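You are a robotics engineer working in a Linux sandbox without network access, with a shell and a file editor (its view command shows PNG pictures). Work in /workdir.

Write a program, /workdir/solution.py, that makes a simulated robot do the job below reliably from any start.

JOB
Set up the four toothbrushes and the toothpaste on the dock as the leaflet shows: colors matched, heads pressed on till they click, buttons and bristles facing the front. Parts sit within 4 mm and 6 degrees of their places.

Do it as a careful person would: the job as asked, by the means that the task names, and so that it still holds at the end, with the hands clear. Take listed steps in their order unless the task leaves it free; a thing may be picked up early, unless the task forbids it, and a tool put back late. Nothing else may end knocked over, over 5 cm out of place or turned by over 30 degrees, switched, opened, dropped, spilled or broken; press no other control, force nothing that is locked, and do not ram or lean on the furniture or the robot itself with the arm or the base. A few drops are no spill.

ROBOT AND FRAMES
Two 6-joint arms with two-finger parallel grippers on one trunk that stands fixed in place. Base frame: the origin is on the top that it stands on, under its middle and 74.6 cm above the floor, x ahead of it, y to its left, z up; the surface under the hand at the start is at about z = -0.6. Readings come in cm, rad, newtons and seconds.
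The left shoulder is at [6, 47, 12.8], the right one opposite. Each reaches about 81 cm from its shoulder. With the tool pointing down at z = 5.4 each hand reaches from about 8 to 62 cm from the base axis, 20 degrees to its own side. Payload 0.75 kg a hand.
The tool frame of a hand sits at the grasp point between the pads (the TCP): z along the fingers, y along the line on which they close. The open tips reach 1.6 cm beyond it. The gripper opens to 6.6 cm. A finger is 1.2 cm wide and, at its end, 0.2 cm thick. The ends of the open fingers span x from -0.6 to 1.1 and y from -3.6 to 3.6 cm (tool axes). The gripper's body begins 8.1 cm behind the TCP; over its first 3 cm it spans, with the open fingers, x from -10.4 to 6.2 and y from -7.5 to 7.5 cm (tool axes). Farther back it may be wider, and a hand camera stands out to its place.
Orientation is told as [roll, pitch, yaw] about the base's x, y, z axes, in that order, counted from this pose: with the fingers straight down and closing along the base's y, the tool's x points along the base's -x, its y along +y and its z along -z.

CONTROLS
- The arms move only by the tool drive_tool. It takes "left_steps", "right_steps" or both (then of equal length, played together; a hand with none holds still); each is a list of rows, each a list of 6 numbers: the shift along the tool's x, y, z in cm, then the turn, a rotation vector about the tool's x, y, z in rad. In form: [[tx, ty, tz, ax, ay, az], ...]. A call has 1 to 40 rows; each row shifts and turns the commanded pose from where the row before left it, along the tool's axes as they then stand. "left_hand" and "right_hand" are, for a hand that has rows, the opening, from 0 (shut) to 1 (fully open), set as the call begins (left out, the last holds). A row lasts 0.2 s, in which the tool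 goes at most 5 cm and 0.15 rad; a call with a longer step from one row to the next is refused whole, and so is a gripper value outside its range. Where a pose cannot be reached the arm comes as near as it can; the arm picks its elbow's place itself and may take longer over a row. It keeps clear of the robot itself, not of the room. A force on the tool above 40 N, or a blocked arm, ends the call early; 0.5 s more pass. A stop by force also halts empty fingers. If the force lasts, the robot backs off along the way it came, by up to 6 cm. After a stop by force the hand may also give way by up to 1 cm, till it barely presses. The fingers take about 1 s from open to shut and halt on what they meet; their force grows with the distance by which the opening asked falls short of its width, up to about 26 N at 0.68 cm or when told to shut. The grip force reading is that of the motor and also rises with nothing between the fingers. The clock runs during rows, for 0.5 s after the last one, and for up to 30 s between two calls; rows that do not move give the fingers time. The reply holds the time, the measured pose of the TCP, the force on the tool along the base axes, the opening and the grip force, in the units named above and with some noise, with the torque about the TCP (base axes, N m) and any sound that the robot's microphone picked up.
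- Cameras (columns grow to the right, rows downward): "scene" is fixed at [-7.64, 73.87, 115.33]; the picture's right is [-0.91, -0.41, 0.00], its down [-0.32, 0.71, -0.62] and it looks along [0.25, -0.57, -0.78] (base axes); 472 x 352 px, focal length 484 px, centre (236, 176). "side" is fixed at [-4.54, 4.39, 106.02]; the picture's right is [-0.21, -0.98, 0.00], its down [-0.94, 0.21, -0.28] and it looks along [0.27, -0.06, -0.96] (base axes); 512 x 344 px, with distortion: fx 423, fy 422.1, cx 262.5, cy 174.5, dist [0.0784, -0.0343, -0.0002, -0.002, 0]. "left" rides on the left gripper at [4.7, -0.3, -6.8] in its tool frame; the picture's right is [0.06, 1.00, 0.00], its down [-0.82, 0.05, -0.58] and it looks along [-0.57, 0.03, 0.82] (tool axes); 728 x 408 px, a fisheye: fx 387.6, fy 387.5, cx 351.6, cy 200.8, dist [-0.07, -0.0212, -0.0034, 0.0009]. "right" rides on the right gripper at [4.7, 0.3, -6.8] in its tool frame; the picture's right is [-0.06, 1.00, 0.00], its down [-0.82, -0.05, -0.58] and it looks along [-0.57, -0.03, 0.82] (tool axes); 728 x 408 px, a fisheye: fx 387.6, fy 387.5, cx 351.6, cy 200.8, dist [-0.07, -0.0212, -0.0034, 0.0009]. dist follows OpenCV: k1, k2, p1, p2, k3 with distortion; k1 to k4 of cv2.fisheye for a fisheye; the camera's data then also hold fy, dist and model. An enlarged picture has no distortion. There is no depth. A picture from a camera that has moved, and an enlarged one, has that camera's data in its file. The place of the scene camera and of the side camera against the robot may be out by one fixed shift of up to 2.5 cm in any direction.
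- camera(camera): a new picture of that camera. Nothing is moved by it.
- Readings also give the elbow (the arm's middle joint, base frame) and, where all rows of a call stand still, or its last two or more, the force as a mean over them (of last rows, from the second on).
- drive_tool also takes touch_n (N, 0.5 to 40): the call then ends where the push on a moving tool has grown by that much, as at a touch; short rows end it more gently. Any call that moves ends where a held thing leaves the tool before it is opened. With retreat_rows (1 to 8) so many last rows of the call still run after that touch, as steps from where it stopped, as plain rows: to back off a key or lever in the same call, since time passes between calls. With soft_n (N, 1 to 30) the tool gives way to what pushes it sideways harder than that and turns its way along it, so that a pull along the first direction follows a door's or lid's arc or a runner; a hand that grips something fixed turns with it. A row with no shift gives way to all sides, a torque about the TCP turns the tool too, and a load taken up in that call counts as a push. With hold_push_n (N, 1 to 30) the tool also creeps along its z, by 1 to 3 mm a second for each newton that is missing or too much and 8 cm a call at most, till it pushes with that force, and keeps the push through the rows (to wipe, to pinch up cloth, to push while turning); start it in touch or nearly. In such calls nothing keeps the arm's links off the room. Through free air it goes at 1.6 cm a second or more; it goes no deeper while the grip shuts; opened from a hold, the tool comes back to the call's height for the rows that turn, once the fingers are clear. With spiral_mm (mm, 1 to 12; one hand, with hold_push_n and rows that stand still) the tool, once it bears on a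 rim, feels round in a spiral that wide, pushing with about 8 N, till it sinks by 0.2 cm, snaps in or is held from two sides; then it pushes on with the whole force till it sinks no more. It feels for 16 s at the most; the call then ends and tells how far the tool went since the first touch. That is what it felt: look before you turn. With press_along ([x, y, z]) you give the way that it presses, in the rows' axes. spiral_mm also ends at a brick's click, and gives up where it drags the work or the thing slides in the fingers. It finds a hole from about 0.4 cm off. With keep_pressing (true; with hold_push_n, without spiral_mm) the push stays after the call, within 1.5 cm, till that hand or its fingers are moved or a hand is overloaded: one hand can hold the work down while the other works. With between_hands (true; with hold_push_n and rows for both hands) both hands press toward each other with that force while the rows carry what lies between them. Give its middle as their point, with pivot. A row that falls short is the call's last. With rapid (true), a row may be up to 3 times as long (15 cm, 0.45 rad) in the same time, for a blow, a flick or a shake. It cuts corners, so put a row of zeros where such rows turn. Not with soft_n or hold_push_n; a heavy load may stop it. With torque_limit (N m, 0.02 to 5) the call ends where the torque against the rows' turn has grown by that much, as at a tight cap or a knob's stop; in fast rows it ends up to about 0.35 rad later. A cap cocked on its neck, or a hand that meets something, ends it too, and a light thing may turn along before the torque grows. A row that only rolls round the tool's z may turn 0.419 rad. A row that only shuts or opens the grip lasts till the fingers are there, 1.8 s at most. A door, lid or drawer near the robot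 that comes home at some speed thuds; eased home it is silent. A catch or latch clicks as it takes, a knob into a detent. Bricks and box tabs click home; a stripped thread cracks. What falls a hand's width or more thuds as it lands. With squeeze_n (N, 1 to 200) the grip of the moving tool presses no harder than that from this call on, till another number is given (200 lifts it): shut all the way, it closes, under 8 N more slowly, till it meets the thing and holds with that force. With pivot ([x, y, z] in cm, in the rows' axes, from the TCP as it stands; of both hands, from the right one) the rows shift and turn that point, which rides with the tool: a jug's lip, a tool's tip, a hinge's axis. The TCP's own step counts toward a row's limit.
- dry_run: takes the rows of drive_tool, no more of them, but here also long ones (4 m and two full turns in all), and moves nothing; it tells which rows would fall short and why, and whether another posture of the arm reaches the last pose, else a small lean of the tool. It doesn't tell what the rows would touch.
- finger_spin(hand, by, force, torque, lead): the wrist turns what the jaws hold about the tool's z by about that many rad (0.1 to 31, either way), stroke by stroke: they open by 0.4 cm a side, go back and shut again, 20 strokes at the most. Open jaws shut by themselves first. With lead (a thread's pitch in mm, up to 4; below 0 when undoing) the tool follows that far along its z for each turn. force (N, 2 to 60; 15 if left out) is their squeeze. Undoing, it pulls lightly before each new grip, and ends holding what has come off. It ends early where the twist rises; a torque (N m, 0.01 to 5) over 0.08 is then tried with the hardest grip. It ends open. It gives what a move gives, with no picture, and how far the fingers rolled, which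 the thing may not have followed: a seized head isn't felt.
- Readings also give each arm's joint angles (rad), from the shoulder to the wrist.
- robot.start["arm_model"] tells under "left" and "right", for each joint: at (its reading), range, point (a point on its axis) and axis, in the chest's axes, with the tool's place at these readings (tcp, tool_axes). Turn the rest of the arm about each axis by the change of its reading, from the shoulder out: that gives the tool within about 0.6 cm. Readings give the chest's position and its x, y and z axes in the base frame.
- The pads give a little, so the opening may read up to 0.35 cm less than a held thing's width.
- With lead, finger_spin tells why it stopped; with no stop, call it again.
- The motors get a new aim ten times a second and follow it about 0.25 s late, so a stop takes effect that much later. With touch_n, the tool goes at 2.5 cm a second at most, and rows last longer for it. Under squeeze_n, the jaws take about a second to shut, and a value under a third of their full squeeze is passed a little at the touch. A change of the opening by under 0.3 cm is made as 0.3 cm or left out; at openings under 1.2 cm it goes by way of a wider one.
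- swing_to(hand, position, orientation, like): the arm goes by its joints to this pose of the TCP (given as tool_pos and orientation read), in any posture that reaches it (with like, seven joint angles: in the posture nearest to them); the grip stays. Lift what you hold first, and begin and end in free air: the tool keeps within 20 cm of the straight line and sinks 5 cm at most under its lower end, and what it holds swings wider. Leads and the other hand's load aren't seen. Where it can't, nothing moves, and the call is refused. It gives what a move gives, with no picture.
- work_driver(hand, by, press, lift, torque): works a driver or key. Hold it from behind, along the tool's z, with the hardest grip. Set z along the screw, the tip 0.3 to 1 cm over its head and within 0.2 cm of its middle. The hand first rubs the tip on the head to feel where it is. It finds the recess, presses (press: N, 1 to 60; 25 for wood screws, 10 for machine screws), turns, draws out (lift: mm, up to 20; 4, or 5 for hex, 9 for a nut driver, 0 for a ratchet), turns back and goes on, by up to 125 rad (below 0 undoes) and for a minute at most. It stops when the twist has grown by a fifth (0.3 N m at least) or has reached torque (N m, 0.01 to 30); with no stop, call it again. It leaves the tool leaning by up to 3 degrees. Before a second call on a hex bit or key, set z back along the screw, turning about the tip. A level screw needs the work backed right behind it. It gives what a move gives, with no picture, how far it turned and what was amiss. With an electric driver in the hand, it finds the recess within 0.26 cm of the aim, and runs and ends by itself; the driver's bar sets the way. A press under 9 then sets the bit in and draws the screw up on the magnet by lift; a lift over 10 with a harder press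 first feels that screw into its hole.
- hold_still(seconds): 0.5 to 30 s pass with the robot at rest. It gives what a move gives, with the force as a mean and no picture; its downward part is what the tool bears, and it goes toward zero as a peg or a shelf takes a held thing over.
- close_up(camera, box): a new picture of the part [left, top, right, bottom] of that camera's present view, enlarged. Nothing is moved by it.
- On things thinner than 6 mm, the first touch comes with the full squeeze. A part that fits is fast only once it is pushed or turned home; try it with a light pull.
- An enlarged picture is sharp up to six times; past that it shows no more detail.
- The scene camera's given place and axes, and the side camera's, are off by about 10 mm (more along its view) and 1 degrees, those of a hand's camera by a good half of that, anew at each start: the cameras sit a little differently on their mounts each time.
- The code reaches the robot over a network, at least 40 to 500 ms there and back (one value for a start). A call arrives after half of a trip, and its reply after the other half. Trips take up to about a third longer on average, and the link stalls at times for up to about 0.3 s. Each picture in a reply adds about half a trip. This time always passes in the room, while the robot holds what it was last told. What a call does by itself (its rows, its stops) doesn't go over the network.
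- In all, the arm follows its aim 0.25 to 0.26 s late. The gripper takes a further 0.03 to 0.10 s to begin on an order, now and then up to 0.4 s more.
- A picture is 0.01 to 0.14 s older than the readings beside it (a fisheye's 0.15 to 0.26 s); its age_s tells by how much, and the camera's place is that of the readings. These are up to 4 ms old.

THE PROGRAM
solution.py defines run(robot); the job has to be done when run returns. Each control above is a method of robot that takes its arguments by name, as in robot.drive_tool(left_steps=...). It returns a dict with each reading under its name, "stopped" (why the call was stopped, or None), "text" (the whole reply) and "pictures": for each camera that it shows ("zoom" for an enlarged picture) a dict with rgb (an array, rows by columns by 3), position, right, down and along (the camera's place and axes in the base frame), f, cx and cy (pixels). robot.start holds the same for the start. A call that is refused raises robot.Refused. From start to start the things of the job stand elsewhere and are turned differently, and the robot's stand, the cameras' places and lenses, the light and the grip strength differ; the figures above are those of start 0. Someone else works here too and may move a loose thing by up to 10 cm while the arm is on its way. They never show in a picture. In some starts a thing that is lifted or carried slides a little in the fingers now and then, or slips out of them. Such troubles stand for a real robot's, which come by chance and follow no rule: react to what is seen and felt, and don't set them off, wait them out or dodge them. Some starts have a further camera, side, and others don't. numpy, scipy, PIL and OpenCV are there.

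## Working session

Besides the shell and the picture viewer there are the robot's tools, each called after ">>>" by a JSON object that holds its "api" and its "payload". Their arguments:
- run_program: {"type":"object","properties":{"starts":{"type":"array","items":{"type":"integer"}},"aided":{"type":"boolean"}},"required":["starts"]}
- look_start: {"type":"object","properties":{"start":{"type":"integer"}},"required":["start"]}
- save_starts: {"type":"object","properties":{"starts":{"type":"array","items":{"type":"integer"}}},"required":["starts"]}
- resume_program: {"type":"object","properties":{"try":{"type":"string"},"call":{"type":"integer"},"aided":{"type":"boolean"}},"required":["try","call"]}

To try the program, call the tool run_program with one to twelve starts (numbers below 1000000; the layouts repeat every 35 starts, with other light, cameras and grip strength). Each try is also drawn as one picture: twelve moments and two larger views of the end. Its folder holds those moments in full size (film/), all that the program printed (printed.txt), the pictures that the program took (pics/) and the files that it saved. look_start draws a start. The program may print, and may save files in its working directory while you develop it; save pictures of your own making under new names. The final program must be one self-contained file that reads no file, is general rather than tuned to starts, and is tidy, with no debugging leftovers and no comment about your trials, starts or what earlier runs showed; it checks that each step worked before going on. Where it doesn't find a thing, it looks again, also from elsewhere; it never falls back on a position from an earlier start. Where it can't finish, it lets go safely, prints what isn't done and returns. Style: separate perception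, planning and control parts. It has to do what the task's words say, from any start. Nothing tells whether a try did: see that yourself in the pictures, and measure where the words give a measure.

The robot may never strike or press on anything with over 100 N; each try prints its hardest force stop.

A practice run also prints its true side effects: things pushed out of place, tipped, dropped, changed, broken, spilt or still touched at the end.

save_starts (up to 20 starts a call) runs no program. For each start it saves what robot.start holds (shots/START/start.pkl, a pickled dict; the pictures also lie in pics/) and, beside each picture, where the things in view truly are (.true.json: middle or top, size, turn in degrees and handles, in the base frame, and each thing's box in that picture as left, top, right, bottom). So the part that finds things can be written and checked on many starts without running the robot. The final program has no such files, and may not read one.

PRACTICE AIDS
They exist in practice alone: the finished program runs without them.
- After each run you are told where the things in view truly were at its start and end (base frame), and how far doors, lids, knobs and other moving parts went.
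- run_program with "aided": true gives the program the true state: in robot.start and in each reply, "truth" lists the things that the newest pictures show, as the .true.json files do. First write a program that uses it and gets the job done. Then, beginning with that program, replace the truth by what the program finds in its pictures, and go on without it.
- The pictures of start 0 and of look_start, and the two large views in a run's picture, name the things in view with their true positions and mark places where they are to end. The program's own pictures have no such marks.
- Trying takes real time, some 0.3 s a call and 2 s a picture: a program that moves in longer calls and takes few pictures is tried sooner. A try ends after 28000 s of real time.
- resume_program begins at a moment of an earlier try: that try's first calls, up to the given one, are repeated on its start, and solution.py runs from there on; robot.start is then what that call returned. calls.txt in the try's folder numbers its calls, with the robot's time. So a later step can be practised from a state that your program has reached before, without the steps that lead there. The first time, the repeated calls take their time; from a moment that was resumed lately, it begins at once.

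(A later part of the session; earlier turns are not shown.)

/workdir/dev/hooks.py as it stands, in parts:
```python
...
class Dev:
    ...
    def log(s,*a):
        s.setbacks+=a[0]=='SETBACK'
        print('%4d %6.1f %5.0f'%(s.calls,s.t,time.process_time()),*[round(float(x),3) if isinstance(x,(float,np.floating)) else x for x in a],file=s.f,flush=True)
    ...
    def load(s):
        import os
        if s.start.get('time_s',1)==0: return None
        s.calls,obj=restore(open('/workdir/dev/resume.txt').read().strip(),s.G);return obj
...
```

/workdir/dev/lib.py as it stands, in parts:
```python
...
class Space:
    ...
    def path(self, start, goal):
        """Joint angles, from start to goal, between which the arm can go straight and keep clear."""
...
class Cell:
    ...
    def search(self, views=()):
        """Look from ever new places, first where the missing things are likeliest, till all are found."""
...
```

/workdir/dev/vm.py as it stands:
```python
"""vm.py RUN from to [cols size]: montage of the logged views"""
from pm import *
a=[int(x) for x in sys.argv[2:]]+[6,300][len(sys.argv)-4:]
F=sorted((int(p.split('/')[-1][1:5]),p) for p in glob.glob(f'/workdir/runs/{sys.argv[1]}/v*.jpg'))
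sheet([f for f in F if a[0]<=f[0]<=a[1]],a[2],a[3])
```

```bash
cd /workdir && grep -n "def fit_in_hand" -A24 src/*.py; cat src/30_fit.py | sed -n 1,140p; cd dev; python3 vm.py 052_start120 1065 1080 4 480
```

```text
src/37_detect.py:102:def fit_in_hand(view, shape, tool, in_hand, screens):
src/37_detect.py-103-    """Fit a held part where it was in the hand; only a clearly better fit shows that it has slid or swung."""
src/37_detect.py-104-    pinch = tool @ shift(PINCH)
src/37_detect.py-105-
src/37_detect.py-106-    def fit_from(slide, swing, slack):
src/37_detect.py-107-        pose = pinch @ turn(1, swing) @ shift(-PINCH) @ in_hand @ up(slide)
src/37_detect.py-108-        cov = spread(pose, pinch, [slack, 0.05, slack], [0.02, 0.3 * slack, 0.02])
src/37_detect.py-109-        return fit_shape([view], shape, pose, cov, screens)
src/37_detect.py-110-
src/37_detect.py-111-    def merit(fit):
src/37_detect.py-112-        pinched = shape.distance(apply(inverse(fit.pose) @ tool, PINCH[None]), 1)[0] < 0.6
src/37_detect.py-113-        return fit.score * (pinched and fit.shown > max(0.6 * unmoved.shown, 0.2))
src/37_detect.py-114-
src/37_detect.py-115-    unmoved = fit_from(0, 0, 0.12)
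src/37_detect.py-116-    if unmoved.score > 0.75:
src/37_detect.py-117-        return unmoved
src/37_detect.py-118-    moved = max((fit_from(slide * shape.height, swing, 0.35) for slide in (0.07, 0, -0.07, -0.14, -0.21)
src/37_detect.py-119-                 for swing in (-0.5, -0.25, 0, 0.25, 0.5)), key=merit)
src/37_detect.py-120-    return moved if merit(moved) > max(unmoved.score + 0.12, 0.58) else unmoved
src/37_detect.py-121-
src/37_detect.py-122-
src/37_detect.py-123-def fit_on_seat(view, part, screens):
src/37_detect.py-124-    """Fit a part on its seat, where it may have stuck on its way down."""
src/37_detect.py-125-    poses = part.goal @ shift(on_axis([0, 0.6, 1.3, 2]))
src/37_detect.py-126-    fits = [fit_shape([view], part.shape, pose, spread(pose, pose, [0.1, 0.1, 0.25], [0.015, 0.015, 1e-4]), screens)
class Fit:
    """Where a shape was found: pose, its covariance, the share of its edges that were seen (score),
    and the share that could be seen at all (shown)."""

    def __init__(self, pose, cov, score, shown):
        self.pose, self.cov, self.score, self.shown = pose, cov, score, shown

    def good(self, shown):
        return self.score > 0.55 and self.shown > shown


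NO_FIT = Fit(None, None, 0.0, 0.0)


def hidden(eye, points, screens):
    """Which points lie behind one of the screens, given as (shape, pose)."""
    result = np.zeros(len(points), bool)
    for shape, pose in screens:
        local = apply(inverse(pose), np.vstack([eye, points]))
        if (local.min(0) < shape.bounds[1]).all() and (local.max(0) > shape.bounds[0]).all():
            result |= shape.hides(local[0], local[1:], 0.03)
    return result


def visible_edges(view, shape, pose, screens):
    """Edge samples of a shape that a view can show, and the share that they are of its outline."""
    samples = shape.outline(apply(inverse(pose), view.eye[None])[0])
    points = apply(pose, samples[:, :3])
    seen = view.shows(points)
    if seen.any():
        seen[seen] = ~hidden(view.eye, points[seen], screens)
    return samples[seen], samples[seen, 6].sum() / (samples[:, 6].sum() + 1e-9)


def edge_motion(view, pose, samples):
    """Pixels and picture normals of edge samples, and how a twist of the pose moves them along these."""
    relative = view.back @ pose
    points = apply(relative, samples[:, :3])
    tangents = samples[:, 3:6] @ relative[:3, :3].T
    flat = points[:, :2] / points[:, 2:]
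    along = unit(tangents[:, :2] - flat * tangents[:, 2:])
    normals = np.stack([-along[:, 1], along[:, 0]], 1)
    pull = (np.c_[normals, -(normals * flat).sum(1)] * view.f / points[:, 2:]) @ relative[:3, :3]
    return flat * view.f + view.centre, normals, np.c_[pull, np.cross(samples[:, :3], pull)]


def align(motion, offsets, strengths, weights, pull, starts, width):
    """Slide edge samples onto picture edges from several starts; return the best step and its information.

    Steps are in units of the prior's deviations, and `pull` is where the prior's middle lies."""
    trust = 60 / max(weights.sum(), 40)
    squares = (motion[:, :, None] * motion[:, None, :]).reshape(len(motion), -1)
    steps = starts
    for sigma in np.geomspace(max(width, 1.5), 1.2, 9 if width > 3 else 4):
        gaps = offsets - (steps @ motion.T).astype(np.float32)[..., None]
        shares = strengths * np.exp(gaps * gaps * np.float32(-0.5 / sigma ** 2))
        match = shares.max(2)
        shares *= (weights * trust / (shares.sum(2) + 0.25))[..., None] / sigma
        information = (shares.sum(2) @ squares).reshape(-1, 6, 6) + np.eye(6)
        steps = np.linalg.solve(information, ((shares * offsets).sum(2) @ motion + pull)[..., None])[..., 0]
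    best = np.argmax(match @ weights / weights.sum() - 0.004 * ((steps - pull) ** 2).sum(1))
    return steps[best], information[best], match[best] @ weights / weights.sum()


def fit_shape(views, shape, pose, cov, screens=(), tries=40):
    """Fit a shape to the edges in the views, near a pose with the given covariance.

    `screens` lists (shape, pose) of things that may hide it."""
    views = [view.coarsened(shape.detail * norm(view.eye - apply(pose, shape.marks[:, :3]).mean(0))) for view in views]
    values, vectors = np.linalg.eigh(cov)
    root = vectors * np.sqrt(np.maximum(values, 1e-12))
    scatter = np.random.default_rng(0).normal(size=(tries, 6)) * 1.2
    scatter[0] = 0
    gone = np.zeros(6)
    for scale, count in ((1, tries), (0.25, max(1, tries // 4)), (0, 1)):
        found, shown = [], 0
        for view in views:
            samples, share = visible_edges(view, shape, pose, screens)
            if len(samples) >= 8:
                pixels, normals, motion = edge_motion(view, pose, samples)
                motion = motion @ root
                reach = int(np.clip(2.8 * scale * np.percentile(norm(motion), 80), 6, 110))
                found.append((motion, *view.edges_across(pixels, normals, reach), samples[:, 6]))
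                shown = max(shown, share)
        if not found:
            return Fit(pose, cov, 0.0, 0.0)
        motion, offsets, strengths, weights = (np.concatenate(column) for column in zip(*found))
        width = min(0.6 * scale * np.median(norm(motion)), 25)
        step, information, score = align(motion, offsets, strengths, weights, -gone, scale * scatter[:count], width)
        pose = pose @ from_twist(root @ step)
        gone += step
    return Fit(pose, root @ np.linalg.inv(information) @ root.T, score, shown)
```

View /workdir/view/a.png

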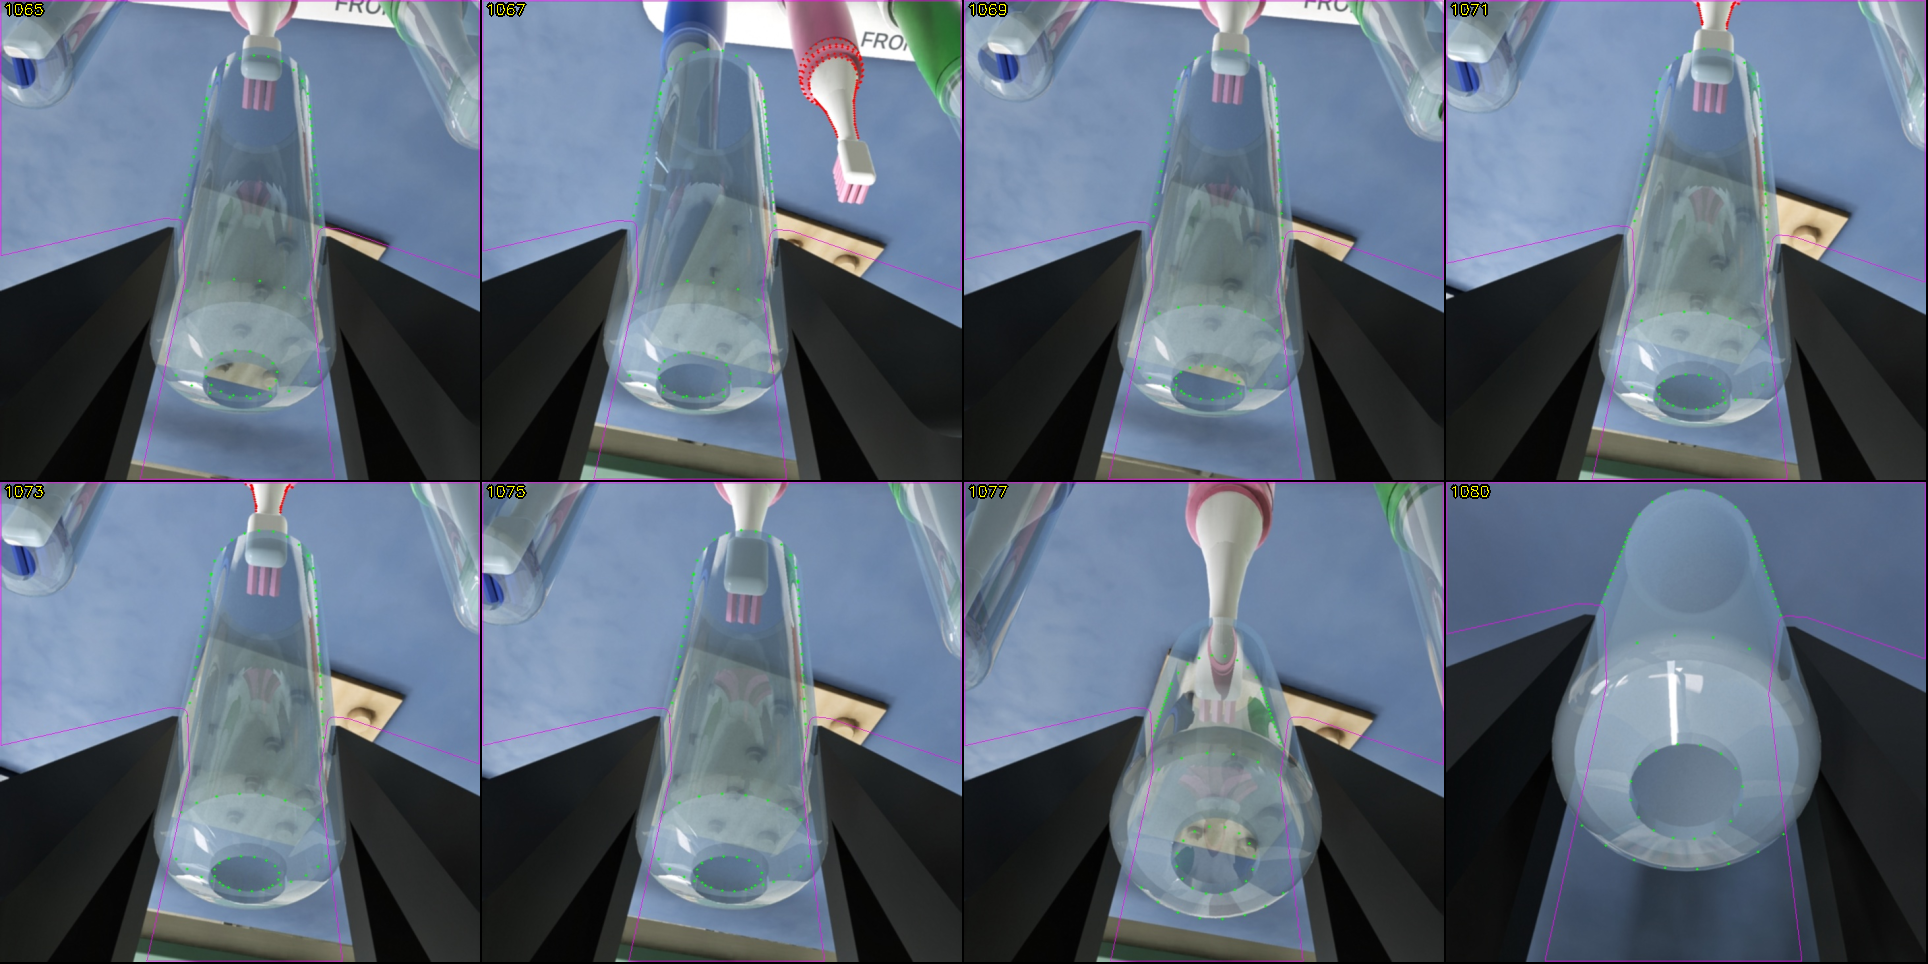

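```bash
cd /workdir && cat src/10_shapes.py; grep -n "COVER" -B1 -A3 src/15_models.py; cat dev/vm.py; ls runs/052_start120 | head -5; ls runs/052_start120 | grep -v "^v" 
```

```text
# ======================================================================================
# Models of the things
# ======================================================================================

class Shape:
    """A thing's build: solids that block, hide and cast outlines, fixed edges such as rims, and probes,
    each two points on the thing and two beside it, by which it is told from its surroundings."""

    def __init__(self, name, detail=np.inf):
        self.name = name
        self.detail = detail              # pixels per cm beyond which its edges look too soft
        self.probes = np.zeros((0, 4, 3))
        self.cones = np.zeros((0, 6))     # x, y, z0, r0, z1, r1
        self.boxes = np.zeros((0, 2, 3))  # low corner, high corner
        self.flanks = np.zeros((0, 6))    # x, y, z, r, dr/dz, weight
        self.marks = np.zeros((0, 7))     # point, tangent, weight

    def lathe(self, profile, step, weight=1.0, at=(0, 0)):
        """Add a solid of revolution, given as (z, r) pairs."""
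        for (z0, r0), (z1, r1) in zip(profile, profile[1:]):
            self.cones = np.vstack([self.cones, [*at, z0, r0, z1, r1]])
            count = round((z1 - z0) / step)
            slope = (r1 - r0) / (z1 - z0)
            for z in z0 + (np.arange(count) + 0.5) * (z1 - z0) / max(count, 1):
                self.flanks = np.vstack([self.flanks, [*at, z, r0 + slope * (z - z0), slope, weight]])
        return self

    def box(self, low, high):
        self.boxes = np.concatenate([self.boxes, [[low, high]]])
        return self

    def loop(self, points, weight=1.0):
        """Add a smooth closed edge through the points."""
        tangents = unit(np.roll(points, -1, 0) - np.roll(points, 1, 0))
        self.marks = np.vstack([self.marks, np.c_[points, tangents, np.full(len(points), weight)]])
        return self

    def rim(self, z, r, count, weight=1.0, at=(0, 0)):
        angles = (np.arange(count) + 0.5) * 2 * np.pi / count
        return self.loop(np.c_[at[0] + r * np.cos(angles), at[1] + r * np.sin(angles), np.full(count, z)], weight)

    def line(self, corners, step, weight=1.0):
        """Add straight edges from corner to corner."""
        corners = np.array(corners, float)
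        for a, b in zip(corners, corners[1:]):
            count = max(1, round(norm(b - a) / step))
            for share in (np.arange(count) + 0.5) / count:
                self.marks = np.vstack([self.marks, [*(a + share * (b - a)), *unit(b - a), weight]])
        return self

    def mount(self, other, height):
        """Add another shape, standing on this one's axis."""
        self.cones = np.vstack([self.cones, other.cones + [0, 0, height, 0, height, 0]])
        self.boxes = np.vstack([self.boxes, other.boxes + [0, 0, height]])
        self.flanks = np.vstack([self.flanks, other.flanks + [0, 0, height, 0, 0, 0]])
        self.marks = np.vstack([self.marks, other.marks + [0, 0, height, 0, 0, 0, 0]])
        return self

    def probe(self, middles, inner, outer, way=(1, 0, 0)):
        """Add probes across the thing."""
        reach = np.outer([inner, -inner, outer, -outer], way)
        self.probes = np.concatenate([self.probes, np.array(middles, float)[:, None] + reach])
        return self

    @cached_property
    def bounds(self):
        x, y, z0, r0, z1, r1 = self.cones.T
        r = np.maximum(r0, r1)
        corners = np.vstack([np.c_[x - r, y - r, z0], np.c_[x + r, y + r, z1], self.boxes.reshape(-1, 3)])
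        return np.array([corners.min(0), corners.max(0)])

    @property
    def height(self):
        return self.bounds[1, 2]

    @property
    def corners(self):
        return box_corners(*self.bounds)

    @property
    def inner_probes(self):
        return self.probes[:, :2].reshape(-1, 3)

    @cached_property
    def hull(self):
        """Points whose convex hull covers the solids."""
        x, y, z, r = np.vstack([self.cones[:, :4], self.cones[:, [0, 1, 4, 5]]]).T[..., None]
        angles = np.arange(12) * np.pi / 6
        rims = np.stack(np.broadcast_arrays(x + r * np.cos(angles), y + r * np.sin(angles), z), -1)
        return np.vstack([rims.reshape(-1, 3)] + [box_corners(*box) for box in self.boxes])

    def stance(self, pose):
        """The pose, shifted to rest on the origin."""
        return shift(-np.r_[apply(pose, self.bounds).mean(0)[:2], apply(pose, self.hull)[:, 2].min()]) @ pose

    def radius(self, z):
        return np.interp(z, self.cones[:, [2, 4]].ravel(), self.cones[:, [3, 5]].ravel())

    def distance(self, points, far):
        """Distance of points from the solids, up to `far`."""
        near = ((points > self.bounds[0] - far) & (points < self.bounds[1] + far)).all(-1)
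        p = points[near][:, None]
        x, y, z0, r0, z1, r1 = self.cones.T
        z = np.clip(p[..., 2], z0, z1)
        outward = np.hypot(p[..., 0] - x, p[..., 1] - y) - r0 - (r1 - r0) * (z - z0) / (z1 - z0)
        result = np.full(points.shape[:-1], float(far))
        result[near] = np.hstack([np.hypot(np.maximum(outward, 0), p[..., 2] - z),
                                  norm(p - np.clip(p, self.boxes[:, 0], self.boxes[:, 1]))]).min(1, initial=far)
        return result

    def edges(self, eye):
        """All edge samples (point, tangent, weight) for an eye in the shape's frame, hidden or not."""
        x, y, z, r, slope, weight = self.flanks.T
        toward = np.arctan2(eye[1] - y, eye[0] - x)
        cosine = (r + slope * (eye[2] - z)) / (np.hypot(eye[0] - x, eye[1] - y) + 1e-9)
        samples = [self.marks]
        for side in (1, -1):
            angle = toward + side * np.arccos(np.clip(cosine, -1, 1))
            c, s = np.cos(angle), np.sin(angle)
            samples.append(np.stack([x + r * c, y + r * s, z, slope * c, slope * s, np.ones_like(z),
                                     weight * (np.abs(cosine) < 0.95)], 1))
        return np.vstack(samples)

    def outline(self, eye):
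        """The edge samples that the shape itself does not hide, weighted by how long they look."""
        samples = self.edges(eye)
        samples[:, 6] *= norm(np.cross(unit(samples[:, :3] - eye), samples[:, 3:6]))
        return samples[(samples[:, 6] > 0) & ~self.hides(eye, samples[:, :3], -0.015)]

    def hides(self, eye, points, margin):
        """Which points lie behind the solids, grown by the margin."""
        ray = eye - points + 1e-9
        behind = np.zeros(len(points), bool)
        if len(self.cones):
            x, y, z0, r0, z1, r1 = self.cones.T
            slope = (r1 - r0) / (z1 - z0)
            (px, py, pz), (dx, dy, dz) = points.T[..., None], ray.T[..., None]
            ta, tb = (z0 - margin - pz) / dz, (z1 + margin - pz) / dz
            first, last = np.maximum(np.minimum(ta, tb), 0), np.minimum(np.maximum(ta, tb), 1)
            radius, growth = r0 + margin + slope * (pz - z0), slope * dz
            a = dx * dx + dy * dy - growth * growth
            b = (px - x) * dx + (py - y) * dy - radius * growth
            c = (px - x) ** 2 + (py - y) ** 2 - radius * radius
            for t in (first, last, np.clip(-b / (a + 1e-12), first, last)):
                behind |= ((first < last) & ((a * t + 2 * b) * t + c < 0)).any(1)
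        for low, high in self.boxes:
            ta, tb = (low - margin - points) / ray, (high + margin - points) / ray
            behind |= np.maximum(np.minimum(ta, tb).max(1), 0) < np.minimum(np.maximum(ta, tb).min(1), 1)
        return behind
108-DOCK, TRAY, LEAFLET = build_dock(), build_tray(), build_leaflet()
109:HANDLE, RING, HEAD, COVER, PASTE = build_handle(), build_ring(), build_head(), build_cover(), build_paste()
110-ROUND = np.linspace(0, 2 * np.pi, 40, endpoint=False)
111-BUTTON = np.c_[0.55 * np.cos(ROUND), np.full(len(ROUND), -1.53), 7.96 + 0.94 * np.sin(ROUND)]
112-HANDLE_WITH_BUTTON = build_handle().loop(BUTTON, 1.5)
--
117-SEATS = {HANDLE: DOCK, PASTE: DOCK, RING: build_shaft(), HEAD: build_shaft().mount(RING, HANDLE_SHOULDER),
118:         COVER: Shape('brush').mount(RING, HANDLE_SHOULDER).mount(HEAD, HANDLE_SHOULDER + RING_HEIGHT)}
119:MOUTHS = {HANDLE: [2.8], PASTE: [2.8], RING: [0.8, 1.5], HEAD: [0.3, 1.5], COVER: [2, 6]}
120-# The band where a part wears its colour, from one (r, z) to another.
121-BANDS = {HANDLE: [(1.45, 3.6), (1.35, 11.6)], RING: [(0.85, 0.7), (1.3, 0.55)], HEAD: [(0.97, 0.16), (0.97, 0.3)],
122:         COVER: [(1.27, 1), (1.27, 7)], PASTE: [(1.8, 4), (1.8, 10)]}
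123-SOCKET = Shape('socket').lathe([(SOCKET_FLOOR, 2.15), (SOCKET_TOP, 2.15)], 999)
124-TRUNK = Shape('trunk').lathe([(0, 6.3), (5, 6.3), (14, 4), (100, 3)], 999)
125-ARM_BASE = Shape('arm base').box([-22, -10.2, 0], [10.2, 10.2, 1.2]).lathe([(1, 9), (2.5, 6.5), (17, 6)], 999)
--
206-                      [Thing(HEAD, handle.colour, handle, on_ring) for handle in handles],
207:                      [Thing(COVER, 'clear', handle, on_ring) for handle in handles],
208-                      [Thing(PASTE, 'teal', self.dock, sockets['teal'])]]
209-        self.parts = sum(self.steps, [])
210-        self.things = [self.dock, self.tray, self.leaflet] + self.parts
--
239-        """The solids that hide other things."""
240:        return [(shape, pose) for shape, pose in self.solids(without) if shape not in (COVER, TRAY)]
241-
242-    def ground(self, points):
243-        """The points (x, y) with the height of what a thing would rest on there."""
"""vm.py RUN from to [cols size]: montage of the logged views"""
from pm import *
a=[int(x) for x in sys.argv[2:]]+[6,300][len(sys.argv)-4:]
F=sorted((int(p.split('/')[-1][1:5]),p) for p in glob.glob(f'/workdir/runs/{sys.argv[1]}/v*.jpg'))
sheet([f for f in F if a[0]<=f[0]<=a[1]],a[2],a[3])
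calls.txt
cp0126.pkl
cp0159.pkl
cp0205.pkl
cp0240.pkl
calls.txt
cp0126.pkl
cp0159.pkl
cp0205.pkl
cp0240.pkl
cp0275.pkl
cp0302.pkl
cp0346.pkl
cp0378.pkl
cp0408.pkl
cp0464.pkl
cp0544.pkl
cp0595.pkl
cp0645.pkl
cp0689.pkl
cp0740.pkl
cp0791.pkl
cp0829.pkl
cp0857.pkl
cp0914.pkl
cp0948.pkl
cp0976.pkl
cp1020.pkl
cp1056.pkl
cp1173.pkl
cp1332.pkl
cp1369.pkl
cp1419.pkl
cp1654.pkl
cp1703.pkl
cp1762.pkl
film
film.png
log.txt
pics
printed.txt
solution.py
```

```bash
cd /workdir && grep -n "def build_cover" -A12 src/15_models.py; cat dev/build.py; cat dev/e_phys3.py; ls dev; ls runs/052_start120/pics | head -5; ls runs/052_start120/pics | wc -l
```

```text
79:def build_cover():
80-    shape = Shape('cover', 36).lathe([(0, 1.28), (7.87, 1.27), (8.4, 0.497)], 0.35)
81-    return shape.rim(0, 1.28, 24).rim(0, 1.06, 24).rim(8.4, 0.497, 16).rim(7.87, 1.27, 24, 0.6)
82-
83-
84-def build_paste():
85-    shape = Shape('toothpaste')
86-    shape.lathe([(0, 1.8), (3.57, 1.81), (10.59, 1.815), (13.78, 1.745), (14.2, 1.39)], 0.5)
87-    shape.rim(0.15, 1.8, 24, 0.5).rim(3.57, 1.82, 24).rim(10.59, 1.82, 24)
88-    return shape.rim(11.49, 1.8, 24).rim(14.2, 1.39, 24)
89-
90-
91-def build_guarded():
import glob,sys,re
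src='\n\n'.join(open(f).read() for f in sorted(glob.glob('/workdir/src/*.py')))
open('/workdir/dev/lib.py','w').write(src+'\nLOG=lambda *a:None\nSHOW=lambda *a:None\n')
if 'final' in sys.argv: open('/workdir/solution.py','w').write(re.sub(r'(?m)^ *(LOG|SHOW)\(.*\n','',src))
elif len(sys.argv)>1:
    open('/workdir/solution.py','w').write(src.replace('def run(robot)','def run_job(robot)')+'\n\n'+open('/workdir/dev/'+sys.argv[1]+'.py').read()+'''
def run(robot):
    import sys,traceback;sys.path.insert(0,'/workdir/dev');import hooks
    dev=hooks.Dev(robot,globals())
    try: experiment(dev)
    except Exception: LOG(traceback.format_exc());print(traceback.format_exc()[-300:])
''')
exec(open('/workdir/dev/e_find.py').read())
def tr(c,key,near):
    T=[t for t in DEV.truth if key in t['name'] and norm((apply(c.W,np.array([t['centre']]))[0]-near)[:2])<2.5]
    return T[0] if T else None
def state(c,arm,h):
    arm.look(around(h.corners,6));m=h.goal[:3,3]
    a,b,d=tr(c,'handle',m),tr(c,'brush head',m),tr(c,'dock',c.scene.dock.middle)
    return [t and (t['yaw'],t['centre']) for t in (a,b,d)]
def height(c,arm,cover):
    arm.look(around(apply(cover.goal,COVER.corners),1));t=tr(c,'cover',cover.goal[:3,3])
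    return t and (round(float(apply(c.W,np.array([t['centre']]))[0][2]-cover.goal[2,3]-COVER.height/2),2),t['tilt'])


def experiment(robot):
    c=setup(robot)
    c.do_all();c.report()
    for k in range(12):
        cover=c.scene.steps[3][k%4];cover.tries=0;cover.done=False
        with suppress(Setback): c.put(*c.pick(cover))
        cover.tries=1;c.do_step([cover])
    c.do_all();c.withdraw();LOG('END',[p.name for p in c.scene.parts if not p.done]);c.report()
__pycache__
at.py
body.pkl
build.py
c4.pkl
c4.py
c5.py
c6.pkl
c6.py
cal.pkl
cal1.py
cal2.py
cal3.py
calib.pkl
cover_map.py
covlog.py
cp.py
drops.txt
e_all.py
e_cover.py
e_drop.py
e_dry.py
e_find.py
e_fr.py
e_fr2.py
e_h.py
e_hook.py
e_phys.py
e_phys2.py
e_phys3.py
e_step.py
e_survey.py
e_x.py
ed.py
ends.py
endyaw.py
falls.py
fin.py
flip.py
flip2.py
g_dock.py
g_fing.py
g_hand.py
g_handle.py
g_head.py
g_parts.py
gates.py
geo.py
give.py
heights.py
holds.py
hooks.py
hunt.py
k0.py
layouts.py
leaf10.pkl
leaf5.pkl
lg.sh
lib.py
limit.txt
lint.py
m0.py
m1.py
m2.py
m3.py
mock.py
mock_all.py
mont.py
moved.py
pm.py
replay.py
resume.txt
skews.py
solution_047.py
solution_048.py
steps.txt
sv.py
t.py
t2.py
t3.py
topdown.py
tr.py
track.py
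tuft.py
tuft2.py
tufts.py
vm.py
why.py
whyt.py
000_left.json
000_left.png
000_right.json
000_right.png
000_scene.json
1458
```

```bash
cd /workdir && cat dev/hooks.py; cat dev/holds.py; cat dev/replay.py; cat src/20_view.py; ls runs/052_start120/pics | tail -3; cat runs/052_start120/pics/$(ls runs/052_start120/pics | grep json | tail -1)
```

```text
"""development hooks: logging and saving of views"""
import sys,pickle,time,traceback,numpy as np,cv2
np.set_printoptions(precision=3,suppress=True,linewidth=200)
class Dev:
    def __init__(s,robot,G):
        s.f=open('log.txt','a');s.G=G;s.n=0;s.line_up=True;s.setbacks=0;s.limit=eval(open('/workdir/dev/limit.txt').read());s.odd=None;s.t=0;s.truth=robot.start.get('truth');s.calls=0;s.robot=robot;s.start=robot.start;s.Refused=robot.Refused
        G['LOG']=s.log;G['SHOW']=s.show;G['DEV']=s
    def __getattr__(s,name):
        def call(**k):
            s.calls+=1;r=getattr(s.robot,name)(**k);s.t=r.get('time_s',s.t);s.truth=r.get('truth',s.truth);s.last=r
            odd=[l for l in r['text'].split('\n') if l.strip() and not l.startswith(('stops so far','time_s','left_','right_','chest ','right joints','left joints'))]
            if odd and odd!=getattr(s,'odd',None) and name!='close_up' or 'ound' in r['text'] and name=='close_up' and 'round' not in r['text']: s.log('ODD',name,odd)
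            if s.t>s.limit[0] or s.setbacks>s.limit[1]: s.limit=(9e9,9e9);raise SystemError('dev limit')
            return r
        return call
    def log(s,*a):
        s.setbacks+=a[0]=='SETBACK'
        print('%4d %6.1f %5.0f'%(s.calls,s.t,time.process_time()),*[round(float(x),3) if isinstance(x,(float,np.floating)) else x for x in a],file=s.f,flush=True)
    def show(s,tag,view,*pairs):
        same=getattr(s,'shown',None) is view if 'shown' in vars(s) else False
        im=s.im=s.im if same else view.rgb[...,::-1].copy();s.shown=view
        for (shape,pose),col in zip(pairs,[(0,255,0),(0,0,255),(255,255,0),(0,255,255)]*9):
            if pose is None: continue
            e,_=s.G['visible_edges'](view,shape,pose,())
            for u in view.project(s.G['apply'](pose,e[:,:3])): cv2.circle(im,tuple(int(a) for a in np.round(u*8)),10,col,-1,cv2.LINE_AA,3)
        cv2.drawContours(im,cv2.findContours(view.free,cv2.RETR_LIST,cv2.CHAIN_APPROX_SIMPLE)[0],-1,(255,0,255),1)
        cv2.imwrite('v%04d_%s.jpg'%(s.calls,tag.replace(' ','_')),im)
        pickle.dump((s.pack(view),[(a.name,b) for a,b in pairs],s.truth),open('v%04d.pkl'%s.calls,'wb'))
    def pack(s,v): return dict(rgb=cv2.imencode('.png',v.rgb)[1],free=cv2.imencode('.png',v.free)[1],f=v.f,centre=v.centre,pose=v.pose,q=getattr(v,'q',None),side=getattr(v,'side',None),white=v.white)
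    def save(s,obj,tag=''):
        """checkpoint: pickle with shapes, robot and classes by name"""
        G=s.G;names={id(v):k for k,v in G.items() if isinstance(v,G['Shape']) or (isinstance(v,type) and v.__module__==G['Shape'].__module__)}
        class P(pickle.Pickler):
            def persistent_id(p,o):
                if o is s: return 'DEV'
                if id(o) in names: return names[id(o)]
                if isinstance(o,np.ndarray) and o.dtype==np.uint8 and o.size>1e5: return ('im',cv2.imencode('.jpg' if o.ndim==3 else '.png',o,[cv2.IMWRITE_JPEG_QUALITY,98] if o.ndim==3 else [])[1].tobytes())
        with open('cp%04d.pkl'%s.calls,'wb') as f: P(f).dump((s.calls,obj))
        s.log('CHECKPOINT',tag)
    def load(s):
        import os
        if s.start.get('time_s',1)==0: return None
        s.calls,obj=restore(open('/workdir/dev/resume.txt').read().strip(),s.G);return obj
def restore(path,G):
    class U(pickle.Unpickler):
        def persistent_load(u,k): return G.get(k) if isinstance(k,str) else cv2.imdecode(np.frombuffer(k[1],np.uint8),-1)
    return U(open(path,'rb')).load()
def compare(s,thing,pose):
    """truth minus estimate, for aided runs"""
    G=s.G
    if not s.truth or vars(s).get('W') is None: return ''
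    key={'head':'brush head','cover':'head cover'}.get(thing.shape.name,thing.shape.name)
    m=(pose@G['up'](thing.shape.height/2))[:3,3];T=[(G['apply'](s.W,np.array([t['centre']]))[0]-m,t) for t in s.truth if key in t['name']]
    T=[a for a in T if G['norm'](a[0])<2]
    if not T: return ''
    d,t=T[0];return '| T %s tilt %s'%(d.round(2),t['tilt'])+(' dyaw %.1f'%np.degrees(G['wrap'](np.radians(t['yaw'])+G['yaw_of'](s.W)-G['yaw_of'](pose))) if t['tilt']<10 and key in('brush head','handle','dock') else '')
Dev.compare=compare
import glob,re,sys,numpy as np
out={}
for r in glob.glob('/workdir/runs/%s*/log.txt'%sys.argv[1]):
    kind=None
    for l in open(r):
        m=re.search(r'(PICK|TWIST) \w+ (\w+)',l)
        if m: kind=m[2];first=True
        w=l.split()
        if len(w)>5 and w[3]=='hold':
            d=np.array(re.findall(r'\[([^\]]*)\]',l)[0].split(),float)
            out.setdefault((kind,'first' if first else 'later'),[]).append((float(w[4]),float(w[5]),np.linalg.norm(d[:3]),np.degrees(np.linalg.norm(d[3:]))));first=False
        if len(w)>5 and w[3]=='seat': out.setdefault((kind,'seat'),[]).append((float(w[4]),float(w[5]),np.linalg.norm(np.array(re.findall(r'\[([^\]]*)\]',l)[0].split(),float)),0))
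for k,v in sorted(out.items()):
    v=np.array(v);print(k,len(v),'score',np.percentile(v[:,0],[0,10,50]).round(2),'shown',np.percentile(v[:,1],[0,10,50]).round(2),'shift',np.percentile(v[:,2],[50,90,100]).round(2),'turn',np.percentile(v[:,3],[50,90,100]).round(1))
"""replay.py RUN colour from to: recalibrate from a final-build run's pictures; measure a brush in each picture"""
import sys; sys.path.insert(0,'/workdir/dev')
from cp import *
import json,glob,os
from pm import pics
def picture(p):
    d=json.load(open(p[:-4]+'.json'));d['rgb']=cv2.imread(p)[:,:,::-1].copy();return d
class R:
    Refused=KeyboardInterrupt
def calibrated(run):
    cache=f'/workdir/runs/{run}/recal.pkl'
    no=int(run.split('start')[1])
    r=R();r.start=pickle.load(open(f'/workdir/shots/{no}/start.pkl','rb'))
    lib.LOG=lib.SHOW=lambda *a:None
    class DEV: compare=save=lambda *a:''
    lib.DEV=DEV
    j=lib.Job(r)
    if os.path.exists(cache):
        d=pickle.load(open(cache,'rb'));j.scene.dock.pose=d['dock']
        for k,a in j.arms.items(): a.true,a.white[:]=d[k]
        return j
    it=iter(pics(run))
    j.face_dock=lambda *a:None
    for a in j.arms.values(): a.width=6.6;a.look=lambda *x,a=a,**k:view_of(a,next(it)[1])
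    j.calibrate()
    pickle.dump(dict(dock=j.scene.dock.pose,**{k:(a.true,a.white) for k,a in j.arms.items()}),open(cache,'wb'))
    return j
def view_of(a,p,width=6.6):
    pic=picture(p);a.q=a.nominal.angles(read_camera(pic)@inverse(a.nominal.mount))
    v=View(pic,a.true.camera(a.q),a.white)
    for c in finger_hulls(width): v.paint(v.free,apply(a.tool,c),0,.008*v.f)
    return v
def which(j,p,target):
    best=None
    for a in j.arms.values():
        pic=json.load(open(p[:-4]+'.json'));T=read_camera(pic)@inverse(a.nominal.mount);q=a.nominal.angles(T)
        if not np.isfinite(q).all(): continue
        yield a
if __name__=='__main__':
    run,colour,lo,hi=sys.argv[1],sys.argv[2],int(sys.argv[3]),int(sys.argv[4])
    j=calibrated(run);D=j.scene.dock.pose
    print('dock',D[:3,3].round(2),round(yaw_of(D)/DEG,1))
    handle,ring,head=[p for p in j.scene.parts if p.colour==colour]
    handle.pose=handle.goal
    for n,p in pics(run):
        if not lo<=n<=hi: continue
        rows=[]
        for a in which(j,p,None):
            v=view_of(a,p,4.5);out=''
            sc=0
            P=handle.goal
            f=fit_shape([v],HANDLE,P,spread(P,P,.15,[.012,.012,1e-4]))
            if f.score>.5 and f.shown>.4:
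                ev=front_evidence(v,HANDLE,colour,f.pose);b=np.argmax(ev);Q=f.pose@TURNS[b];t=fine_turn(v,HANDLE,Q,[]) if ev[b]>.25 else None
                sc+=f.score*f.shown
                out+=' handle %.2f '%f.score+('yaw %+.1f'%((yaw_of(inverse(D)@Q)+t)/DEG) if t is not None else '')
            fs=[fit_shape([v],HEAD,P,spread(P,P,[.15,.15,.25],[.04,.04,1e-4])) for P in head.goal@shift(on_axis([0,.5,1,1.4,1.8]))]
            f=max(fs,key=lambda f:f.score)
            if f.score>.5 and f.shown>.25:
                sc+=f.score*f.shown
                ev=front_evidence(v,HEAD,colour,f.pose);b=np.argmax(ev);Q=f.pose@TURNS[b];t=fine_turn(v,HEAD,Q,[]) if ev[b]>.25 else None
                o=inverse(head.goal)@Q
                out+=' head %.2f z %.2f tilt %.1f coarse %+.0f (%.2f) '%(f.score,o[2,3],tilt_of(o)/DEG,yaw_of(o)/DEG,ev[b])+('YAW %+.1f'%((yaw_of(o)+t)/DEG) if t is not None else '')
            T=inverse(head.goal)@a.tool;e=apply(inverse(head.goal),v.eye[None])[0]-[0,0,6]
            rows.append((sc,'%d %s eye az %+.0f el %.0f | pitch %.0f d %.1f |'%(n,a.side,np.arctan2(e[0],-e[1])/DEG,np.arcsin(unit(e)[2])/DEG,np.arcsin(-T[2,2])/DEG,norm(e))+out))
        if rows and max(rows)[0]>0: print(max(rows)[1])
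# ======================================================================================
# Perception
# ======================================================================================

# Colours as log(red / green) and log(blue / green).
TINTS = {'blue': (-0.4, 0.7), 'pink': (0.26, 0.08), 'green': (-0.56, -0.5), 'orange': (0.44, -0.6),
         'teal': (-1.1, 0.03), 'wood': (0.08, -0.17)}


class View:
    """An undistorted picture with its camera's pose and the colour that white has in that camera.

    `free` marks the pixels that the fingers leave."""

    def __init__(self, picture, pose, white):
        self.white = white
        light = cv2.GaussianBlur(np.square(picture['rgb'], dtype=np.float32), (0, 0), 0.8)
        self.rgb = np.rint(np.sqrt(light)).astype(np.uint8)
        self.f = picture['f']
        self.centre = np.array([picture['cx'], picture['cy']]) - 0.5
        self.size = np.array(self.rgb.shape[1::-1])
        self.free = np.pad(np.ones(self.size[::-1] - 2, np.uint8), 1)
        self.place(pose)

    def place(self, pose):
        self.pose, self.back, self.eye = pose, inverse(pose), pose[:3, 3]

    def coarsened(self, f):
        """The view with a focal length of at most f."""
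        if f >= self.f:
            return self
        view = copy(self)
        view.size = (self.size * f / self.f).astype(int)
        view.rgb = cv2.resize(self.rgb, view.size, interpolation=cv2.INTER_AREA)
        view.free = cv2.resize(self.free, view.size, interpolation=cv2.INTER_NEAREST)
        view.f, view.centre = self.f * view.size[0] / self.size[0], (self.centre + 0.5) * view.size / self.size - 0.5
        return view

    def project(self, points):
        local = points @ self.back[:3, :3].T + self.back[:3, 3]
        return local[..., :2] / np.maximum(local[..., 2:], 1e-3) * self.f + self.centre

    def cells(self, x, y, z):
        """Flat indices of the pixels nearest to points in the camera's frame."""
        (width, height), scale = self.size.tolist(), self.f / np.maximum(z, 1)
        column = np.clip(x * scale + float(self.centre[0] + 0.5), 0, width - 1).astype(np.int32)
        return np.clip(y * scale + float(self.centre[1] + 0.5), 0, height - 1).astype(np.int32) * width + column

    def pixels_at(self, points):
        return self.rgb.reshape(-1, 3)[self.cells(*apply(self.back, points).T)]

    def shows(self, points):
        pixels = self.project(points)
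        inside = ((pixels > 3) & (pixels < self.size - 4)).all(-1)
        cells = np.where(inside[..., None], pixels + 0.5, 0).astype(int)
        return inside & (self.free[cells[..., 1], cells[..., 0]] > 0)

    def paint(self, mask, corners, value, margin=0):
        """Set the pixels of a mask that a convex body covers."""
        hull = cv2.convexHull(np.clip(self.project(corners) + 0.5, -2e4, 2e4).astype(np.int32))
        cv2.fillConvexPoly(mask, hull, value)
        return cv2.polylines(mask, [hull], True, value, int(2 * margin) + 1)

    def levels(self, rgb):
        return np.log(rgb * np.float32(self.white.mean() / self.white) + 8)

    def tints(self, rgb):
        levels = self.levels(rgb)
        return levels[..., ::2] - levels[..., 1:2]

    def cue(self, colour):
        """How well each pixel goes with a colour, from 0 to 1."""
        if colour == 'white':
            red, green, blue = np.moveaxis(self.levels(self.rgb), 2, 0)
            return np.clip(0.5 * np.minimum(np.minimum(red, green), blue) - 1.8 - np.abs(blue - red), 0, 1)
        tint, tints = np.float32(TINTS[colour]), self.tints(self.rgb)
        along, aside = tints @ tint / (tint @ tint), tints @ (tint[::-1] * np.float32([1, -1])) / (tint @ tint)
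        return np.clip(np.minimum(along, 1) - np.maximum(np.abs(aside) - 0.2 * along, 0), 0, 1)

    @cached_property
    def grain(self):
        """Each pixel's edge as a complex number: its strength (0 to 1), at twice the angle at which it runs."""
        logs = cv2.GaussianBlur(np.log(self.rgb + np.float32(30)), (0, 0), 1)
        x, y = cv2.Sobel(logs, -1, 1, 0), cv2.Sobel(logs, -1, 0, 1)
        field = cv2.GaussianBlur(np.dstack([(y * y - x * x).sum(2), -2 * (x * y).sum(2)]), (0, 0), 1.4)
        return (field[..., 0] + 1j * field[..., 1]) / (norm(field) + 0.002)

    def edges_across(self, pixels, normals, reach, keep=5):
        """Offsets and strengths (0 to 1) of the clearest edges on a line across each pixel."""
        across = np.arange(-reach - 2, reach + 3)[None, :, None] * normals[:, None] + pixels[:, None]
        along = normals[:, None, ::-1] * [1, -1]
        lines = [cv2.remap(self.rgb, (across + side * along).astype(np.float32), None, cv2.INTER_LINEAR,
                           borderMode=cv2.BORDER_REPLICATE).astype(np.float32) for side in (-3, -1, 1, 3)]
        mean = sum(lines) / 4
        light = mean ** 2.4
        rise = norm(light[:, 2:] - light[:, :-2])
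        askew = norm(lines[3] - lines[0])[:, 2:-2] / 3
        before, here, after = rise[:, :-2], rise[:, 1:-1], rise[:, 2:]
        contrast = np.maximum(norm(mean[:, 3:-1] - mean[:, 1:-3]) - askew, 0) / (mean[:, 2:-2].mean(2) + 60)
        strength = np.where((here > before) & (here >= after), contrast ** 2 / (contrast ** 2 + 0.03 ** 2), 0)
        offset = np.arange(-reach, reach + 1) + 0.5 * (after - before) / np.maximum(2 * here - before - after, 1e-3)
        best = np.argsort(strength * (np.abs(np.arange(-reach, reach + 1)) * 0.3 / reach - 1), 1)[:, :keep]
        strength = np.take_along_axis(strength, best, 1)
        return np.where(strength > 0, np.take_along_axis(offset, best, 1), 0).astype(np.float32), strength
996_zoom.png
998_zoom.json
998_zoom.png
{"position": [20.44, 9.88, 30.15], "right": [0.9855, -0.1696, -0.0071], "down": [-0.1163, -0.7049, 0.6997], "along": [-0.1236, -0.6888, -0.7144], "f": 734.7, "cx": 389.7, "cy": 460.3, "age_s": 0.159}
```

```bash
cd /workdir && python3 dev/build.py && cat dev/cp.py && cat > dev/covset.py <<'E'
"""collect logged views of covers"""
import sys; sys.path.insert(0,'/workdir/dev')
from cp import *
import glob,re,os
out=[]
for d in sorted(glob.glob('/workdir/runs/0[45]*')):
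    if not os.path.exists(d+'/log.txt') or not glob.glob(d+'/v*.pkl'): continue
    L={}
    for l in open(d+'/log.txt'):
        w=l.split()
        if len(w)>4 and w[0].isdigit() and w[3] in('hold','refit','on'): L.setdefault(int(w[0]),l)
    kind=None;seq=0
    for l in open(d+'/log.txt'):
        m=re.search(r'(PICK|TWIST|SHAKE) (\w+) (\w+)?',l)
        if m: kind=m[3];seq+=1
        w=l.split()
        if len(w)>5 and w[3]=='hold' and kind=='cover' and os.path.exists(d+'/v%04d.pkl'%int(w[0])): out.append((d,seq,int(w[0]),l))
print(len(out),sorted({o[0][14:] for o in out}))
pickle.dump(out,open('/workdir/dev/covset.pkl','wb'))
E
python3 dev/covset.py; python3 - <<'E'
import pickle
v=pickle.load(open('/workdir/runs/052_start120/v1071.pkl','rb'))
print(v[1]); print([t for t in v[2] if 'cover' in t['name']][:2]); print({k:x for k,x in v[0].items() if k not in('rgb','free')})
E
```

```text
"""load a checkpoint and views of a run offline"""
from sv import *
import hooks
def cp(path):
    G=vars(lib);G['DEV']=None
    return hooks.restore('/workdir/runs/'+path,G)[1]
def vw(run,n,white=np.array([200.,200,200])):
    d,pairs,truth=pickle.load(open('/workdir/runs/%s/v%04d.pkl'%(run,n),'rb'));v=unpack(d);v.white=d.get('white',white);v.pairs=pairs;v.truth=truth;return v
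4276 ['040_start10', '040_start11', '040_start14', '040_start16', '040_start17', '040_start18', '040_start19', '040_start30', '040_start32', '042_start20', '042_start21', '042_start24', '042_start26', '042_start33', '045_start12', '045_start27', '045_start34', '045_start41', '045_start60', '045_start65', '045_start8', '046_start22', '046_start23', '046_start32', '046_start44', '046_start48', '046_start57', '046_start58', '046_start67', '050_start124', '050_start129', '050_start41', '050_start8', '051_start123', '051_start124', '051_start128', '051_start129', '052_start120', '052_start123', '052_start124', '052_start129', '052_start19', '052_start48']
[('cover', None), ('brush', array([[ 8.75606551e-01, -4.83025016e-01,  4.34845353e-05,
         1.95845215e+01],
       [ 4.82980827e-01,  8.75527657e-01,  1.34477691e-02,
         3.54013276e+00],
       [-6.53368078e-03, -1.17539525e-02,  9.99909574e-01,
         1.63133068e+00],
       [ 0.00000000e+00,  0.00000000e+00,  0.00000000e+00,
         1.00000000e+00]]))]
[{'name': 'head cover', 'centre': [14.2, 1.3, 17.6], 'size': [2.6, 2.6, 8.4], 'yaw': -56.0, 'tilt': 0, 'foot_top_z': [13.4, 21.8]}, {'name': 'head cover', 'centre': [30.0, 9.6, 17.6], 'size': [2.6, 2.6, 8.4], 'yaw': -123.0, 'tilt': 0, 'foot_top_z': [13.4, 21.8]}]
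{'f': 833.9, 'centre': array([404. , 509.4]), 'pose': array([[ 8.46617437e-01,  3.45009327e-01,  4.05225220e-01,
         1.62472351e+01],
       [ 5.31455161e-01, -5.07742487e-01, -6.78050868e-01,
         9.86716551e+00],
       [-2.81838127e-02,  7.89408722e-01, -6.13220631e-01,
         3.53503907e+01],
       [ 0.00000000e+00,  0.00000000e+00,  0.00000000e+00,
         1.00000000e+00]]), 'q': None, 'side': None, 'white': array([235.5, 236. , 234.5])}
```

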